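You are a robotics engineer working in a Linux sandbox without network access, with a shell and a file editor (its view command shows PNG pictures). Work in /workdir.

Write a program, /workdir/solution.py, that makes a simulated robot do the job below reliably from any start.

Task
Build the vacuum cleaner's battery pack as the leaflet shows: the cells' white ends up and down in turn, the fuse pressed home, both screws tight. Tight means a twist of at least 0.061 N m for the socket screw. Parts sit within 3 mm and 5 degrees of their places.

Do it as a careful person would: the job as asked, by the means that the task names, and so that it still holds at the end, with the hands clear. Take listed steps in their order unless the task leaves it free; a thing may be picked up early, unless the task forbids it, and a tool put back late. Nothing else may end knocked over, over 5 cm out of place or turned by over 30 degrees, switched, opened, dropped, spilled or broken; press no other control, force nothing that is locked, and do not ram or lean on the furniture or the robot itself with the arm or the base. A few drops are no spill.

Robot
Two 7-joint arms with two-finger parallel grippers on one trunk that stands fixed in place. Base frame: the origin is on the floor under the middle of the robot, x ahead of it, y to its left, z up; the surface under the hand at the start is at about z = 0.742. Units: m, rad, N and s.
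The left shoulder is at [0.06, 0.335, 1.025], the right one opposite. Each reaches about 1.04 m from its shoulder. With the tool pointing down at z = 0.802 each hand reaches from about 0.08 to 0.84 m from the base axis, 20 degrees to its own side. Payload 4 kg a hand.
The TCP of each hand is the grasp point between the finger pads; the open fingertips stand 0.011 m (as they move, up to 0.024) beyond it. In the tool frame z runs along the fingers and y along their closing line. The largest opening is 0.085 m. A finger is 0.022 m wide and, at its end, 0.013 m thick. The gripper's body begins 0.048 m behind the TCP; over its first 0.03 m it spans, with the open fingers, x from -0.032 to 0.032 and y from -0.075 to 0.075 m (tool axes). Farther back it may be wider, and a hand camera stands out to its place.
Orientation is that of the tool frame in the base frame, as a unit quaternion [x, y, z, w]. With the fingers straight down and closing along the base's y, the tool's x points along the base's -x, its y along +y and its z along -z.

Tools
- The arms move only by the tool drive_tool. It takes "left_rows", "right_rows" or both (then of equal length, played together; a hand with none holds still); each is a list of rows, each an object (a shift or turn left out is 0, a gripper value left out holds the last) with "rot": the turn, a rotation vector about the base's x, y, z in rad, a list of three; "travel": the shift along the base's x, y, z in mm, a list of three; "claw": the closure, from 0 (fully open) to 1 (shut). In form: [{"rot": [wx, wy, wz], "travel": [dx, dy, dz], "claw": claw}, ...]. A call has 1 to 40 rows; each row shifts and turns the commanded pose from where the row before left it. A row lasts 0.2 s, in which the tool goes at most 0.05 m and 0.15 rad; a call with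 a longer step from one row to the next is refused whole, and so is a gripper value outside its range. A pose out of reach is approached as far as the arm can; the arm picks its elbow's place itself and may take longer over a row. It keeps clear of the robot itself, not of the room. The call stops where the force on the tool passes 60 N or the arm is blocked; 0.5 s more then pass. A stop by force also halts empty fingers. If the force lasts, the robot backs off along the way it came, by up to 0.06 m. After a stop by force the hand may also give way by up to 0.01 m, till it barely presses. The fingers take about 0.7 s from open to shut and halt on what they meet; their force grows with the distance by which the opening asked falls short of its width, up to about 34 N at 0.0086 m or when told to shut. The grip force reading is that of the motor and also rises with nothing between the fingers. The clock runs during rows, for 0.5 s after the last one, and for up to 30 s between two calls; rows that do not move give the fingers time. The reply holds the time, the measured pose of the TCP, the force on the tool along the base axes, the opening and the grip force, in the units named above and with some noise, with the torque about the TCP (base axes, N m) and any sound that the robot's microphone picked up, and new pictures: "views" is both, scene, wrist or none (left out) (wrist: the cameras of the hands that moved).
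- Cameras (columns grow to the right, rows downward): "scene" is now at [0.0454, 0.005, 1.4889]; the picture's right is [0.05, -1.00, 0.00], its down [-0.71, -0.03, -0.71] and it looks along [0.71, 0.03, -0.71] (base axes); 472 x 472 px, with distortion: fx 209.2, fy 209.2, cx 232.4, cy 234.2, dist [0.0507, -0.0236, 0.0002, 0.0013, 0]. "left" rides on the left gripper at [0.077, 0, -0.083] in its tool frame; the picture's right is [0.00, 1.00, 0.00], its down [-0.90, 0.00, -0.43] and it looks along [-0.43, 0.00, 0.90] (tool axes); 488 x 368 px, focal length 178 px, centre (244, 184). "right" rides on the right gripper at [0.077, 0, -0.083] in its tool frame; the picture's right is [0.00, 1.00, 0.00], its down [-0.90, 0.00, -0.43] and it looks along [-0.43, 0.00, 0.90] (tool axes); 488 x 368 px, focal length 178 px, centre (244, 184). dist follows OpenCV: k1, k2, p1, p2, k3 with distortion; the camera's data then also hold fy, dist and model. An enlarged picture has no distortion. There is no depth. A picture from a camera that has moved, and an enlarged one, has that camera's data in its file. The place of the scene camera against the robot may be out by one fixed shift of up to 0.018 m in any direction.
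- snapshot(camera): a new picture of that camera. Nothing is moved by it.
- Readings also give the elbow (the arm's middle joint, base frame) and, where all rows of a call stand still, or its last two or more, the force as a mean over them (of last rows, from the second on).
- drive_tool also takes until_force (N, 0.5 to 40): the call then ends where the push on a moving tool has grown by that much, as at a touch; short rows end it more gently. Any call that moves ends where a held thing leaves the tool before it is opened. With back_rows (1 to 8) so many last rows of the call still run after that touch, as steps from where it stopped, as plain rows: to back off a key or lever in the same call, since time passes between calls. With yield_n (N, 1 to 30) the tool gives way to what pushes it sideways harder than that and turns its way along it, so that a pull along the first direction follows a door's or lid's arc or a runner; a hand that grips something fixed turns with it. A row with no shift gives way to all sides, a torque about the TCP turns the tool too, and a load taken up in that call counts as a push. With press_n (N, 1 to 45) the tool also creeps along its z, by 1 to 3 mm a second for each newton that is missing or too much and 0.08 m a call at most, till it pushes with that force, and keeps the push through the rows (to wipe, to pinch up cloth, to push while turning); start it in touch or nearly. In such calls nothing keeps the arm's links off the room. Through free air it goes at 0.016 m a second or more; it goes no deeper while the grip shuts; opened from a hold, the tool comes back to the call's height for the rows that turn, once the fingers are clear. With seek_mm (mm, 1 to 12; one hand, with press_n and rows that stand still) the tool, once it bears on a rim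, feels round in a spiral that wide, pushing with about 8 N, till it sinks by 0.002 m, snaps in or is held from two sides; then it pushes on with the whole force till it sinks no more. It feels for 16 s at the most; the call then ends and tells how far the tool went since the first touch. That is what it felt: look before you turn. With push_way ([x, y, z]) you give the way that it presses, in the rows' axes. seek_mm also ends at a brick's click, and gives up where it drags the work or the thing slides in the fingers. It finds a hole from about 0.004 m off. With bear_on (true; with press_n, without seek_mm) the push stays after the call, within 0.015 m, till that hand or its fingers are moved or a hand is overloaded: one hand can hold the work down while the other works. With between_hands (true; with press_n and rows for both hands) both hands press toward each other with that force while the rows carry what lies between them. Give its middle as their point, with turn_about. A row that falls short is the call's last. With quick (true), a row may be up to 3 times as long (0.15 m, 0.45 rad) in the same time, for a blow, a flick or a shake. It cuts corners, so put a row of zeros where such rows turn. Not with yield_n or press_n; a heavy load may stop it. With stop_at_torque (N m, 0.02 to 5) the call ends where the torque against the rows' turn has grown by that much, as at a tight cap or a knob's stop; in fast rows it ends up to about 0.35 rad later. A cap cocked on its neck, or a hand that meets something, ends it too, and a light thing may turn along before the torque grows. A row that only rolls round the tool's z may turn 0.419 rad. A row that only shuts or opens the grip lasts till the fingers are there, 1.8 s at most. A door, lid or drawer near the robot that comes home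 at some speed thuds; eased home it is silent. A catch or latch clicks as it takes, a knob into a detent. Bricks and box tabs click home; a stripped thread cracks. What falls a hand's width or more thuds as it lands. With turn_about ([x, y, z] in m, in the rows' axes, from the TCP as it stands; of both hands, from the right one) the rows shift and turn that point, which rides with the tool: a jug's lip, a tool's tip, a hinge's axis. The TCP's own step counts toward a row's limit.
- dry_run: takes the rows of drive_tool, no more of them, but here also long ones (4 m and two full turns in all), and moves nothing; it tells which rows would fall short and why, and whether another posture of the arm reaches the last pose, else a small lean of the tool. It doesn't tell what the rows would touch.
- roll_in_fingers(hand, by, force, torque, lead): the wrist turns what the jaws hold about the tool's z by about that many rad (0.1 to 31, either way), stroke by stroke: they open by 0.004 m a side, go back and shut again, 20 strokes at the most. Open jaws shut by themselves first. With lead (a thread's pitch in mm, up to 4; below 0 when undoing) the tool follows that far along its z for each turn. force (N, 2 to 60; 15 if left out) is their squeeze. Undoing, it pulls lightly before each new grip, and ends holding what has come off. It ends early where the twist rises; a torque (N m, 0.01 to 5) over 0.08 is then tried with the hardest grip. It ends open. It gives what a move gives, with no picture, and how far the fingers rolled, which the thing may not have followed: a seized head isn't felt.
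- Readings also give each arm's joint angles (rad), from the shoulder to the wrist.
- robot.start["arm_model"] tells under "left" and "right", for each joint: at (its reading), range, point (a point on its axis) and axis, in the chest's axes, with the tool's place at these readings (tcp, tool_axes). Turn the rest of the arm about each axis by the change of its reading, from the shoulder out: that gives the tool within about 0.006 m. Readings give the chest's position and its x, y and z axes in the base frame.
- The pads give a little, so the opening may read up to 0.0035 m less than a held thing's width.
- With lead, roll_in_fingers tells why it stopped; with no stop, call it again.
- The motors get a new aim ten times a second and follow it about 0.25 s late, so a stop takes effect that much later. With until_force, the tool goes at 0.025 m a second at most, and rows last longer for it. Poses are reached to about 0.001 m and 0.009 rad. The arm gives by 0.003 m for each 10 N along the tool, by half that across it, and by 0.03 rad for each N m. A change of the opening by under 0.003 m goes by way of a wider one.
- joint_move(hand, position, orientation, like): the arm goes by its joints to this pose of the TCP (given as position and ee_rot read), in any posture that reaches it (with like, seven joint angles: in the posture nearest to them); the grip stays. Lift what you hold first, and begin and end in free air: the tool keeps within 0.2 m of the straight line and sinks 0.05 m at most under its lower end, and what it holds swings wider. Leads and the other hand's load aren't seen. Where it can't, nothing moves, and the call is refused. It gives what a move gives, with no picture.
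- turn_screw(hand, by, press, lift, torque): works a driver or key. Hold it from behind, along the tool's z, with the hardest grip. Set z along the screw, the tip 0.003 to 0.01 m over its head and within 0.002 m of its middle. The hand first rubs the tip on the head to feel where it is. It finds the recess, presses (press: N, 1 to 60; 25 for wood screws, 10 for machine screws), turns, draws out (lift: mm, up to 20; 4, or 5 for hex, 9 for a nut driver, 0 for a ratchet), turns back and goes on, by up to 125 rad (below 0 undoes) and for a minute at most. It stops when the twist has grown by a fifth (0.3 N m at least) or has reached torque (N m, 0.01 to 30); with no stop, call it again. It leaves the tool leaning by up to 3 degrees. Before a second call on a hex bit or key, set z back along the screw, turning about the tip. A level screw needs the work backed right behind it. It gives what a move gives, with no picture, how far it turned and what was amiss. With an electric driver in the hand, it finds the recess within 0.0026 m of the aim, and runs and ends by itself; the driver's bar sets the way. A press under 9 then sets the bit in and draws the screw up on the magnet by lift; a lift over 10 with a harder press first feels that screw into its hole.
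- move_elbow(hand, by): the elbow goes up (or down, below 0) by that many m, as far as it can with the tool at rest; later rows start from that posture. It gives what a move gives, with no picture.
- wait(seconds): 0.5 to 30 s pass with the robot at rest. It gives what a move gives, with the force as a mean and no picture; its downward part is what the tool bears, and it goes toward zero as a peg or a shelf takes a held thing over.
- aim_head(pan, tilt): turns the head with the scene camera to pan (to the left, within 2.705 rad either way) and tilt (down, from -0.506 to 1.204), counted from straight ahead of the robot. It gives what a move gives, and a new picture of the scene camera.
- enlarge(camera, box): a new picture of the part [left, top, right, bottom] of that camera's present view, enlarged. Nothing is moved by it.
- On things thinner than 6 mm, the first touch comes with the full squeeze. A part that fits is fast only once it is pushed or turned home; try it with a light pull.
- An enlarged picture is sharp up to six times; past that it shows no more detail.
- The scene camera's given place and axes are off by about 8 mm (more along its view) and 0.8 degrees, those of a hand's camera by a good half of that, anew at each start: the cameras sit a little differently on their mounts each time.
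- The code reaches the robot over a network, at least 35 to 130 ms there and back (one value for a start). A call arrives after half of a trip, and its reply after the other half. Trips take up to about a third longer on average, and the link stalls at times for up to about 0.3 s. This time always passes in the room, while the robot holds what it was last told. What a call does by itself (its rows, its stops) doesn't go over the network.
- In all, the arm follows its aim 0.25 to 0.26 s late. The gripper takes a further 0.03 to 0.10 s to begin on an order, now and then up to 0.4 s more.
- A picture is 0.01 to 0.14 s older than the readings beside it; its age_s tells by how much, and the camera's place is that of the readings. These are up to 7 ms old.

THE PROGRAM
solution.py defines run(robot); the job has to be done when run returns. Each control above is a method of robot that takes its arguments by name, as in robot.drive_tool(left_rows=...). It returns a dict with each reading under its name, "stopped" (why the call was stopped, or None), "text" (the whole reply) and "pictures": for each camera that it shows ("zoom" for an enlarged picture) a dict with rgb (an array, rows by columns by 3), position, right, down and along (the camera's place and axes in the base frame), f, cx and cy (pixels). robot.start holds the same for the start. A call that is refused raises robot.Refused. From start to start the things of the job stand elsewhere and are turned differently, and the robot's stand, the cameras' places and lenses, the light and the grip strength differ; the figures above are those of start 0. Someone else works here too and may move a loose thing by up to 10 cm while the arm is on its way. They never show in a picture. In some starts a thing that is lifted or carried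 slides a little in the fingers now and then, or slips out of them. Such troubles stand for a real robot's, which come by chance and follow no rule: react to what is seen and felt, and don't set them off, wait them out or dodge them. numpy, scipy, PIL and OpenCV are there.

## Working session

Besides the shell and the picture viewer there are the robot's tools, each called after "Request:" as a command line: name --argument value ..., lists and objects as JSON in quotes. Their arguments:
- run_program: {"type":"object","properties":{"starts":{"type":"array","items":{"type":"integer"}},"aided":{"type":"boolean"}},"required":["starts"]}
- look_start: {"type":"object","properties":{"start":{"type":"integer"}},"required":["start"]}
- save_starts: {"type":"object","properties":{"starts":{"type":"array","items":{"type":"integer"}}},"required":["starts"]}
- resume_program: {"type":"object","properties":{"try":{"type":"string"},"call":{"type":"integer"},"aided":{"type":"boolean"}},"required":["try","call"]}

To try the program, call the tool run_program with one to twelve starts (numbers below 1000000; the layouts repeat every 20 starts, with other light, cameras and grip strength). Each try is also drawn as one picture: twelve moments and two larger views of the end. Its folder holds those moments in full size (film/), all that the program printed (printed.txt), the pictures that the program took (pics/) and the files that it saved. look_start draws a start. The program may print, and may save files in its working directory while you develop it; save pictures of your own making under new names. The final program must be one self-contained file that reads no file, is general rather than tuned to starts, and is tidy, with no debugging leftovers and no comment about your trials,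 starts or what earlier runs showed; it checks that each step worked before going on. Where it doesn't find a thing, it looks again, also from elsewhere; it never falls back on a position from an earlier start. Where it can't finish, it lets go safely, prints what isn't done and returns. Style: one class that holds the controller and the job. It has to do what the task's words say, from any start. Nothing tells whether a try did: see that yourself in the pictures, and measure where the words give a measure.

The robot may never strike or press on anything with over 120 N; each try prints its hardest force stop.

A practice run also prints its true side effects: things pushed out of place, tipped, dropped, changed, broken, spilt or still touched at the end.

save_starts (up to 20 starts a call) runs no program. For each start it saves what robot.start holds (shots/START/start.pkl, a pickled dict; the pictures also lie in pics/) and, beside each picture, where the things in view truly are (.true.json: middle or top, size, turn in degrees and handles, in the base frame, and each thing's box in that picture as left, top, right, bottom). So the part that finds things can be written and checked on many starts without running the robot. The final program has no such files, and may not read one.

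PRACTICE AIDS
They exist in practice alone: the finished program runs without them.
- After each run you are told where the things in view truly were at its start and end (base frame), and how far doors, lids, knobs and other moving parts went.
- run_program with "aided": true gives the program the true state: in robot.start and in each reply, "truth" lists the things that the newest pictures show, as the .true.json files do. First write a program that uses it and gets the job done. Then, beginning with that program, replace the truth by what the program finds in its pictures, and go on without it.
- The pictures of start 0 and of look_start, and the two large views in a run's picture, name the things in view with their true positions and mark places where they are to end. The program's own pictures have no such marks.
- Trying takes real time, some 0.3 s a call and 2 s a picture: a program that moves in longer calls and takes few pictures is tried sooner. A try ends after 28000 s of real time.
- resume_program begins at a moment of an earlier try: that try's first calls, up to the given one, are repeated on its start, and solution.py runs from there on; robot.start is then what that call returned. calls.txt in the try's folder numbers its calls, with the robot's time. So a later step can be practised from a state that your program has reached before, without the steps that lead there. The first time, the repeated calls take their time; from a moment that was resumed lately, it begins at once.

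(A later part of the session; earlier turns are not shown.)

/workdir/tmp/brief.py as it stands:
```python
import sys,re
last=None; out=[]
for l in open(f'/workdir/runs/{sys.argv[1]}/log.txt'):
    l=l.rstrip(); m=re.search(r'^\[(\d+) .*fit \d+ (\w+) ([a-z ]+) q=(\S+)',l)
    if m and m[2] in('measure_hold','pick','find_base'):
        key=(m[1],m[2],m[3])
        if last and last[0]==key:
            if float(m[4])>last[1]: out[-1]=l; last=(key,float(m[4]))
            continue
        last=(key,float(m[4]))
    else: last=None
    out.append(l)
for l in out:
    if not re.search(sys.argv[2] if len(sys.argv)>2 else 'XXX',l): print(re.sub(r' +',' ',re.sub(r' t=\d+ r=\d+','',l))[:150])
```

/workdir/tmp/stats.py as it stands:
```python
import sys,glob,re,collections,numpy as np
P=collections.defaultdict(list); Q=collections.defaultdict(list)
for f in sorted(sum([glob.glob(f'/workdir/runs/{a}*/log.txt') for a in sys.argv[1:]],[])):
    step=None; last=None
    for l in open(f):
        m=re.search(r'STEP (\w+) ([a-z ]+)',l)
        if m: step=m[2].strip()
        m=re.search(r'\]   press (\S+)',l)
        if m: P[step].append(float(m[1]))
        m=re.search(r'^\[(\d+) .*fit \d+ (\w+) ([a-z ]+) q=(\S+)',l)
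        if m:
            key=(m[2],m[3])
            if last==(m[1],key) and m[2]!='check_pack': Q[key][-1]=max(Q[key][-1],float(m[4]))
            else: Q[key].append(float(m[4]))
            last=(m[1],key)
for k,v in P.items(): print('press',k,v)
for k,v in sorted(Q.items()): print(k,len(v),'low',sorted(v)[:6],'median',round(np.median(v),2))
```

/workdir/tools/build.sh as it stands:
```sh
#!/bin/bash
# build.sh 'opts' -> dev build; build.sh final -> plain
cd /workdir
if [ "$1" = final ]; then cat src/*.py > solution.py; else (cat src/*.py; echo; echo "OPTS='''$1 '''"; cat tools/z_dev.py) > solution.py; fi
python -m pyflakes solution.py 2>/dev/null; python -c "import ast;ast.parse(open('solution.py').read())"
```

```bash
cd /workdir; for r in 106 119 156 141; do echo == $r; python tmp/brief.py 033_start$r; done; ls runs; top -bn1 | head -15
```

```text
== 106
[0] STEP survey work area
[22] fit 0 find_base jig q=0.82 d [0.9 2.1 0. ] [0. 0. 3.]
[22] fit 2 find_base base q=0.80 d [0.7 0.1 0. ] [-0. -0. -0.3]
[22] find stand [0.88, 0.15, 0.1] [ 547.9 -119.6 0. ]
[22] find hood [0.94, 0.26] [625.1 386.9 -0. ]
[29] find hood [0.83, 0.82, 0.79, 0.27] [625.1 386.5 -0. ] err [ 0.1 -0.5 -0.5] foot -0.1 tilt 0.0/0
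[35] fit 3 recognise hood q=0.83 d [-0.1 0.2 -0. ] [0. 0. 0.1] err [ 0. -0.3 -0.6] foot -0.1 tilt 0.0/0
[35] fallen 4 hood q=0.83 [625. 386.7 -0. ] [ 0. 0. 10.] err [-0. -0.3 -0.5] foot -0.0 tilt 0.0/0 99s
[35] find board [0.87, 0.41, 0.22, 0.22] [386.6 382.4 9.2]
[41] find board [0.86, 0.86, 0.44, 0.27] [386.8 382.8 9.2] err [0.8 0.8 0.4] foot 1.6 tilt 180.0/179
[47] fit 5 recognise board q=0.84 d [-0.2 -0.1 -0. ] [ 0. -0. -0.1] err [0.6 0.7 0.4] foot 1.6 tilt 180.0/179
[47] fallen 6 board q=0.87 [386.6 382.5 8.1] [ 0.2 -0.1 -10. ] err [ 0.5 0.6 -0.7] foot 1.0 tilt 178.9/179 75s
[47] find upper carrier [0.78, 0.28, 0.28, 0.22] [512.3 249.2 0.1]
[47] find lower carrier [0.64, 0.45, 0.42, 0.15] [346.3 356. -0.1]
[47] find cell 1 [0.82, 0.8, 0.73, 0.72] [403.1 -97.1 13. ]
[47] find cell 3 [0.82, 0.8, 0.73, 0.72] [406.6 -64.2 13. ]
[47] find cell 5 [0.8, 0.73, 0.72, 0.33] [ 399.8 -130. 13. ]
[47] find cell 2 [0.82, 0.73, 0.72, 0.33] [410. -31.4 13. ]
[47] find cell 4 [0.73, 0.72, 0.37, 0.33] [ 392.8 -195.6 13. ]
[47] find cell 6 [0.72, 0.37] [ 396.4 -162.8 13. ]
[47] find fuse [0.8, 0.3] [647.3 271.6 2.5]
[47] find screw 1 [0.85, 0.79, 0.46, 0.28] [349.1 5.5 -0. ]
[47] find screw 2 [0.79, 0.46, 0.48, 0.28] [373.9 238.3 -0. ]
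[47] END
== 119
[0] STEP survey work area
[22] fit 0 find_base jig q=0.86 d [-0.1 -3.8 0. ] [-0.1 0. -0.9]
[22] fit 2 find_base base q=0.80 d [ 0.5 -0.1 0. ] [-0. -0. -0.1]
[22] find stand [0.93, 0.15, 0.15, 0.15] [ 703.1 -108.3 0. ]
[22] find hood [0.96, 0.29] [669.2 287.4 0. ]
[29] find hood [0.92, 0.92, 0.89, 0.37] [669. 287.2 -0. ] err [ 1. -0.8 -0.5] foot -0.0 tilt 0.0/0
[35] fit 3 recognise hood q=0.96 d [0.1 0.1 0. ] [0. 0. 0.] err [ 1.1 -0.7 -0.5] foot -0.0 tilt 0.0/0
[35] find board [0.5, 0.48, 0.43, 0.42] [574.8 116.4 9.2]
[41] find board [0.74, 0.69, 0.69, 0.65] [574.6 118.7 0. ] err [-0.4 -0.3 -7.2] foot -0.0 tilt 0.0/9
[47] fit 4 recognise board q=0.63 d [ 0.3 -0.2 0. ] [ 0. -0. -0.3] err [-0.1 -0.5 -7.2] foot -0.0 tilt 0.0/9
[47] fallen 5 board q=0.92 [575.9 118.6 6.5] [ 1.1 -0.9 9.9] err [ 0.2 -0.5 -0.8] foot -0.8 tilt 8.2/9 72s
[47] find upper carrier [0.85, 0.3, 0.27, 0.17] [485.6 332.8 -0. ]
[47] find lower carrier [0.73, 0.5, 0.46, 0.16] [417.8 389.6 -0.1]
[47] find cell 1 [0.82, 0.8, 0.76, 0.74] [ 404.5 -161. 13. ]
[47] find cell 3 [0.85, 0.8, 0.76, 0.74] [394.6 -95.8 13. ]
[47] find cell 5 [0.84, 0.8, 0.76, 0.74] [389.6 -63.1 13. ]
[47] find cell 2 [0.8, 0.76, 0.74, 0.45] [ 399.6 -128.3 13. ]
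[47] find cell 4 [0.76, 0.74, 0.45, 0.38] [ 409.4 -193.6 13. ]
[47] find cell 6 [0.74, 0.45] [ 414.3 -226.2 13. ]
[47] find fuse [0.92, 0.43] [679.7 132.7 2.5]
[47] find screw 1 [0.79, 0.78, 0.3, 0.19] [426.7 62.1 -0. ]
[47] find screw 2 [0.78, 0.58, 0.3, 0.19] [419.2 89.4 -0. ]
[47] END
== 156
[0] STEP survey work area
[22] fit 0 find_base jig q=0.71 d [-2.6 4.7 0. ] [ 0. 0. -0.9]
[22] fit 2 find_base base q=0.69 d [ 0.6 -0.5 0. ] [-0. -0. -0.1]
[22] find stand [0.88, 0.15, 0.13, 0.12] [579.9 -99.1 0. ]
[22] find hood [0.95, 0.95, 0.34, 0.28] [542.8 303. 0. ]
[29] find hood [0.91, 0.91, 0.91, 0.81] [542.9 302.9 0. ] err [-0.1 -0.1 -0.5] foot 0.0 tilt 0.0/0
[35] fit 3 recognise hood q=0.93 d [ 0.1 0.1 -0. ] [0. 0. 0.1] err [-0. 0. -0.5] foot -0.0 tilt 0.0/0
[35] find board [0.83, 0.42, 0.39, 0.32] [384.4 378.1 -0. ]
[41] find board [0.88, 0.87, 0.5, 0.4] [384.9 378. -0. ] err [ 0.9 -0. -0.2] foot -0.1 tilt 0.1/0
[47] fit 4 recognise board q=0.88 d [-0.1 0.1 -0. ] [-0. -0. 0.1] err [ 0.8 0.1 -0.2] foot -0.1 tilt 0.1/0
[47] find upper carrier [0.81, 0.47, 0.33, 0.34] [364. 177.2 0. ]
[47] find lower carrier [0.71, 0.71, 0.51, 0.51] [413.9 485. -0.2]
[47] find cell 1 [0.82, 0.8, 0.76, 0.68] [416.4 -96.2 13. ]
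[47] find cell 3 [0.8, 0.76, 0.68, 0.43] [ 418.6 -129.1 13. ]
[47] find cell 5 [0.76, 0.68, 0.43, 0.42] [ 420.7 -162. 13. ]
[47] find cell 2 [0.82, 0.72, 0.68, 0.43] [414.2 -63.1 13. ]
[47] find cell 4 [0.81, 0.68, 0.46, 0.43] [412.1 -30.3 13. ]
[47] find cell 6 [0.68, 0.43] [ 422.8 -195. 13. ]
[47] find fuse [0.91, 0.51, 0.52] [588.6 119.9 2.5]
[47] find screw 1 [0.81, 0.83, 0.53, 0.33] [619.3 64.7 -0. ]
[47] find screw 2 [0.83, 0.53, 0.33, 0.31] [510.2 73.8 -0. ]
[47] END
== 141
[0] STEP survey work area
[20] fit 0 find_base jig q=0.83 d [9. 3.3 0. ] [0.1 0. 2.8]
[20] fit 2 find_base base q=0.81 d [ 0.4 -0.6 0. ] [-0.1 -0. -0.1]
[20] find stand [0.86, 0.18, 0.15, 0.11] [ 671.2 -263.7 0. ]
[20] find hood [0.9, 0.25, 0.06] [723.6 202. -0. ]
[27] find hood [0.96, 0.96, 0.93, 0.37] [723.5 201.9 -0. ] err [ 0.5 -0.1 -0.5] foot -0.1 tilt 0.0/0
[33] fit 3 recognise hood q=0.96 d [ 0. 0.2 -0. ] [0. 0. 0.1] err [ 0.6 0.1 -0.5] foot -0.1 tilt 0.1/0
[33] find board [0.83, 0.4, 0.42, 0.4] [639.6 174.6 -0. ]
[39] find board [0.98, 0.98, 0.69, 0.7] [639.6 174.5 -0. ] err [ 0.6 0.5 -0.2] foot -0.1 tilt 0.1/0
[45] fit 4 recognise board q=0.93 d [-0. 0. -0.] [ 0. -0. -0.1] err [ 0.6 0.5 -0.3] foot -0.1 tilt 0.1/0
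[45] find upper carrier [0.77, 0.39, 0.32, 0.15] [460.1 290.2 -0. ]
[45] find lower carrier [0.63, 0.4, 0.18, 0.14] [646.8 372.6 -0.1]
[45] find cell 1 [0.88, 0.85, 0.83, 0.79] [ 463.2 -174.8 13. ]
[45] find cell 3 [0.85, 0.83, 0.82, 0.79] [ 473.6 -240. 13. ]
[45] find cell 5 [0.88, 0.83, 0.82, 0.79] [ 458. -142.3 13. ]
[45] find cell 2 [0.83, 0.82, 0.79, 0.39] [ 478.8 -272.6 13. ]
[45] find cell 4 [0.82, 0.79, 0.42, 0.39] [ 483.9 -305.1 13. ]
[45] find cell 6 [0.79, 0.39] [ 468.4 -207.4 13. ]
[45] find fuse [0.91, 0.52] [638. -56.1 2.5]
[45] find screw 1 [0.82, 0.81] [466.7 111.7 -0. ]
[45] find screw 2 [0.81, 0.49, 0.36, 0.25] [643.6 -13.7 -0. ]
[45] END
002_start1
003_start0
004_start0
004_start1
004_start2
004_start3
004_start4
004_start5
004_start6
004_start7
004_start8
004_start9
005_start10
005_start11
005_start12
005_start13
005_start14
005_start15
005_start16
005_start17
005_start18
005_start19
006_start8
007_start8
008_start8
009_start8
010_start8
011_start8
012_start8
013_start8
014_start8
015_start8
016_start0
016_start1
016_start10
016_start11
016_start2
016_start3
016_start4
016_start5
016_start6
016_start7
016_start8
016_start9
017_start10
017_start11
017_start12
017_start13
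017_start14
017_start15
017_start16
017_start17
017_start18
017_start19
017_start4
017_start6
018_start8
019_start0
019_start14
019_start6
019_start8
020_start1
020_start17
020_start3
020_start5
021_start11
021_start3
021_start6
021_start9
022_start11
022_start3
022_start6
022_start8
023_start21
023_start25
023_start32
023_start36
024_start1
024_start2
024_start3
024_start5
025_start40
025_start46
025_start51
025_start53
026_start40
027_start40
027_start60
028_start40
028_start80
033_start106
033_start119
033_start141
033_start156
top - 20:02:12 up  3:42,  0 users,  load average: 1.23, 2.29, 1.61
Tasks: 73 total, 1 running, 72 sleep, 0 d-sleep, 0 stopped, 0 zombie
%Cpu(s):  0.0 us,  2.4 sy,  0.0 ni, 97.6 id,  0.0 wa,  0.0 hi,  0.0 si,  0.0 st 
MiB Mem :   3987.3 total,   3291.6 free,    357.9 used,    562.4 buff/cache     
MiB Swap:      0.0 total,      0.0 free,      0.0 used.   3629.4 avail Mem 

  PID USER      PR  NI    VIRT    RES    SHR S  %CPU  %MEM     TIME+ COMMAND
    1 root      10 -10   62476  11372   8932 S   0.0   0.3   0:33.04 process_a+
    2 root      20   0       0      0      0 S   0.0   0.0   0:00.00 kthreadd
    3 root      20   0       0      0      0 S   0.0   0.0   0:00.00 pool_work+
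    4 root       0 -20       0      0      0 I   0.0   0.0   0:00.00 kworker/R+
    5 root       0 -20       0      0      0 I   0.0   0.0   0:00.00 kworker/R+
    6 root       0 -20       0      0      0 I   0.0   0.0   0:00.00 kworker/R+
    7 root       0 -20       0      0      0 I   0.0   0.0   0:00.00 kworker/R+
    8 root       0 -20       0      0      0 I   0.0   0.0   0:00.00 kworker/R+
```

```bash
cd /workdir && tools/build.sh "tries=4"
```

```text
(no output)
```

Request:
run_program --starts '[60,153,102,164]' --aided true

```text
start 60: the program ran to its end; ended at 1685 s after 968 calls; force stops 0; side effects: none; picture: runs/034_start60/film.png
truly, at the start (base frame, m): lower cell carrier middle [0.44, 0.271, 0.748], turned -112.0 degrees; pack cell middle [0.55, -0.12, 0.755], turned -86.0 degrees; pack cell middle [0.552, -0.153, 0.755], turned -86.0 degrees; pack cell middle [0.554, -0.186, 0.755], turned -86.0 degrees; pack cell middle [0.557, -0.219, 0.755], turned -86.0 degrees; pack cell middle [0.559, -0.252, 0.755], turned -86.0 degrees; pack cell middle [0.561, -0.285, 0.755], turned -86.0 degrees; upper cell carrier middle [0.515, 0.274, 0.75], turned -94.0 degrees; protection board middle [0.612, 0.341, 0.756], turned -34.0 degrees; pack hood middle [0.745, 0.303, 0.787], turned 74.0 degrees; pack fuse middle [0.742, -0.047, 0.744], turned 105.0 degrees; hex screwdriver middle [0.704, -0.202, 0.823], turned -101.0 degrees; new cell tray middle [0.556, -0.203, 0.747], turned -86.0 degrees; board rest middle [0.586, 0.319, 0.748], turned -80.0 degrees; screwdriver stand middle [0.704, -0.203, 0.765], turned -101.0 degrees; screw block middle [0.655, -0.095, 0.748], turned -90.0 degrees
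truly, at the end (base frame, m): lower cell carrier middle [0.546, 0.056, 0.752], turned -90.0 degrees; pack cell middle [0.546, 0.108, 0.781], turned 0.0 degrees; pack cell middle [0.546, 0.066, 0.781], turned 0.0 degrees; pack cell middle [0.546, 0.024, 0.781], turned 0.0 degrees; pack cell middle [0.547, 0.087, 0.781], turned 180.0 degrees; pack cell middle [0.546, 0.045, 0.781], turned -179.0 degrees; pack cell middle [0.547, 0.003, 0.781], turned -180.0 degrees; upper cell carrier middle [0.547, 0.056, 0.815], turned -90.0 degrees; protection board middle [0.546, 0.056, 0.821], turned -90.0 degrees; pack hood middle [0.545, 0.056, 0.797], turned 90.0 degrees; pack fuse middle [0.547, 0.07, 0.828], turned -90.0 degrees; hex screwdriver middle [0.705, -0.203, 0.823], turned -123.0 degrees; board rest middle [0.586, 0.319, 0.748], turned -80.0 degrees; new cell tray middle [0.556, -0.203, 0.747], turned -86.0 degrees; screwdriver stand middle [0.705, -0.203, 0.765], turned -101.0 degrees; screw block middle [0.655, -0.095, 0.748], turned -90.0 degrees
Setback in install fuse: the fuse is not where it was
The battery pack is built.
calls 968 pictures 152 sim 1684.7 real 3083

start 153: the program ran to its end; ended at 1563 s after 941 calls; force stops 0; side effects: none; picture: runs/034_start153/film.png
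truly, at the start (base frame, m): lower cell carrier middle [0.308, 0.238, 0.748], turned 59.0 degrees; pack cell middle [0.322, -0.196, 0.755], turned -82.0 degrees; pack cell middle [0.327, -0.228, 0.755], turned -82.0 degrees; pack cell middle [0.331, -0.261, 0.755], turned -82.0 degrees; pack cell middle [0.336, -0.294, 0.755], turned -82.0 degrees; pack cell middle [0.34, -0.326, 0.755], turned -82.0 degrees; pack cell middle [0.345, -0.359, 0.755], turned -82.0 degrees; upper cell carrier middle [0.55, 0.202, 0.75], turned 103.0 degrees; protection board middle [0.317, 0.197, 0.756], turned 33.0 degrees; pack hood middle [0.464, 0.239, 0.787], turned -86.0 degrees; pack fuse middle [0.549, -0.007, 0.744], turned 145.0 degrees; socket screw middle [0.29, 0.008, 0.752], turned 24.0 degrees; socket screw middle [0.396, 0.002, 0.752], turned -93.0 degrees; hex screwdriver middle [0.467, -0.256, 0.823], turned -89.0 degrees; board rest middle [0.4, 0.245, 0.748], turned -90.0 degrees; screwdriver stand middle [0.468, -0.258, 0.765], turned -89.0 degrees
truly, at the end (base frame, m): lower cell carrier middle [0.345, 0.005, 0.752], turned 90.0 degrees; pack cell middle [0.345, 0.057, 0.781], turned 0.0 degrees; upper cell carrier middle [0.346, 0.005, 0.815], turned -90.0 degrees; protection board middle [0.346, 0.005, 0.821], turned -90.0 degrees; pack hood middle [0.345, 0.006, 0.797], turned -90.0 degrees; pack fuse middle [0.346, 0.018, 0.828], turned 90.0 degrees; socket screw middle [0.345, -0.069, 0.836], turned 149.0 degrees; hex screwdriver middle [0.467, -0.258, 0.822], turned -89.0 degrees; board rest middle [0.4, 0.245, 0.748], turned -90.0 degrees; new cell tray middle [0.333, -0.277, 0.747], turned -82.0 degrees; screwdriver stand middle [0.468, -0.258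, 0.765], turned -89.0 degrees; screw block middle [0.455, -0.145, 0.748], turned -90.0 degrees; fuse block middle [0.465, 0.045, 0.747], turned -90.0 degrees; pack base middle [0.345, 0.012, 0.79], turned -90.0 degrees; rubber contact sheet middle [0.5, -0.54, 0.755], turned -90.0 degrees; game pad board middle [0.41, -0.59, 0.758], turned -90.0 degrees
The battery pack is built.
calls 941 pictures 144 sim 1563.1 real 2847

start 102: the program ran to its end; ended at 1546 s after 937 calls; force stops 0; side effects: none; picture: runs/034_start102/film.png
truly, at the start (base frame, m): lower cell carrier middle [0.356, -0.003, 0.748], turned -47.0 degrees; pack cell middle [0.378, -0.151, 0.755], turned -96.0 degrees; pack cell middle [0.375, -0.184, 0.755], turned -96.0 degrees; pack cell middle [0.372, -0.217, 0.755], turned -96.0 degrees; pack cell middle [0.368, -0.249, 0.755], turned -96.0 degrees; pack cell middle [0.365, -0.282, 0.755], turned -96.0 degrees; pack cell middle [0.361, -0.315, 0.755], turned -96.0 degrees; upper cell carrier middle [0.352, 0.144, 0.75], turned -108.0 degrees; protection board middle [0.582, -0.042, 0.747], turned 137.0 degrees; pack hood middle [0.579, 0.196, 0.787], turned -72.0 degrees; pack fuse middle [0.585, 0.346, 0.744], turned -95.0 degrees; hex screwdriver middle [0.639, -0.142, 0.823], turned -78.0 degrees; pack base middle [0.445, 0.012, 0.79], turned -90.0 degrees; fuse block middle [0.565, 0.045, 0.747], turned -90.0 degrees; new cell tray middle [0.37, -0.233, 0.747], turned -96.0 degrees; board rest middle [0.5, 0.245, 0.748], turned -90.0 degrees
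truly, at the end (base frame, m): lower cell carrier middle [0.446, 0.005, 0.752], turned -90.0 degrees; pack cell middle [0.446, 0.056, 0.781], turned 0.0 degrees; pack cell middle [0.446, 0.015, 0.781], turned 0.0 degrees; pack cell middle [0.446, -0.027, 0.781], turned 1.0 degrees; pack cell middle [0.446, 0.036, 0.781], turned -179.0 degrees; pack cell middle [0.446, -0.006, 0.781], turned -179.0 degrees; pack cell middle [0.446, -0.048, 0.781], turned 178.0 degrees; upper cell carrier middle [0.446, 0.005, 0.815], turned -90.0 degrees; protection board middle [0.446, 0.004, 0.821], turned -90.0 degrees; pack hood middle [0.446, 0.004, 0.797], turned -90.0 degrees; pack fuse middle [0.446, 0.019, 0.828], turned -91.0 degrees; socket screw middle [0.446, -0.07, 0.836], turned 115.0 degrees; hex screwdriver middle [0.639, -0.144, 0.822], turned -81.0 degrees; board rest middle [0.5, 0.245, 0.748], turned -90.0 degrees; new cell tray middle [0.37, -0.233, 0.747], turned -96.0 degrees; screw block middle [0.555, -0.145, 0.748], turned -90.0 degrees
The battery pack is built.
calls 937 pictures 141 sim 1546.0 real 2940

start 164: the program ran to its end; ended at 1617 s after 938 calls; force stops 0; side effects: none; picture: runs/034_start164/film.png
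truly, at the start (base frame, m): lower cell carrier middle [0.299, 0.193, 0.748], turned -101.0 degrees; pack cell middle [0.323, -0.133, 0.755], turned -70.0 degrees; pack cell middle [0.335, -0.164, 0.755], turned -70.0 degrees; pack cell middle [0.346, -0.195, 0.755], turned -70.0 degrees; pack cell middle [0.358, -0.226, 0.755], turned -70.0 degrees; pack cell middle [0.369, -0.257, 0.755], turned -70.0 degrees; pack cell middle [0.38, -0.288, 0.755], turned -70.0 degrees; upper cell carrier middle [0.358, 0.242, 0.75], turned -93.0 degrees; protection board middle [0.557, 0.109, 0.758], turned -122.0 degrees; pack hood middle [0.564, 0.307, 0.787], turned -98.0 degrees; pack fuse middle [0.333, 0.043, 0.744], turned -84.0 degrees; socket screw middle [0.494, 0.065, 0.752], turned -63.0 degrees; hex screwdriver middle [0.564, -0.214, 0.823], turned -95.0 degrees; screwdriver stand middle [0.564, -0.215, 0.765], turned -95.0 degrees; screw block middle [0.505, -0.095, 0.748], turned -90.0 degrees; board rest middle [0.45, 0.295, 0.748], turned -90.0 degrees
truly, at the end (base frame, m): lower cell carrier middle [0.396, 0.056, 0.752], turned -90.0 degrees; pack cell middle [0.396, 0.108, 0.781], turned -1.0 degrees; upper cell carrier middle [0.396, 0.056, 0.815], turned -90.0 degrees; protection board middle [0.397, 0.056, 0.821], turned -90.0 degrees; pack hood middle [0.395, 0.056, 0.797], turned -90.0 degrees; pack fuse middle [0.397, 0.071, 0.828], turned -91.0 degrees; hex screwdriver middle [0.563, -0.216, 0.823], turned -91.0 degrees; board rest middle [0.45, 0.295, 0.748], turned -90.0 degrees; new cell tray middle [0.352, -0.211, 0.747], turned -70.0 degrees; screw block middle [0.505, -0.095, 0.748], turned -90.0 degrees; screwdriver stand middle [0.562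, -0.215, 0.765], turned -96.0 degrees; fuse block middle [0.537, 0.121, 0.747], turned -60.0 degrees; pack base middle [0.396, 0.062, 0.79], turned -90.0 degrees; leaflet middle [0.743, -0.038, 0.875], turned -96.0 degrees; rubber contact sheet middle [0.55, -0.49, 0.755], turned -90.0 degrees; game pad board middle [0.46, -0.54, 0.758], turned -90.0 degrees
Setback in install fuse: the fuse is not where it was
Setback in install fuse: something is in the way to the fuse
The battery pack is built.
calls 938 pictures 155 sim 1616.7 real 3056
```

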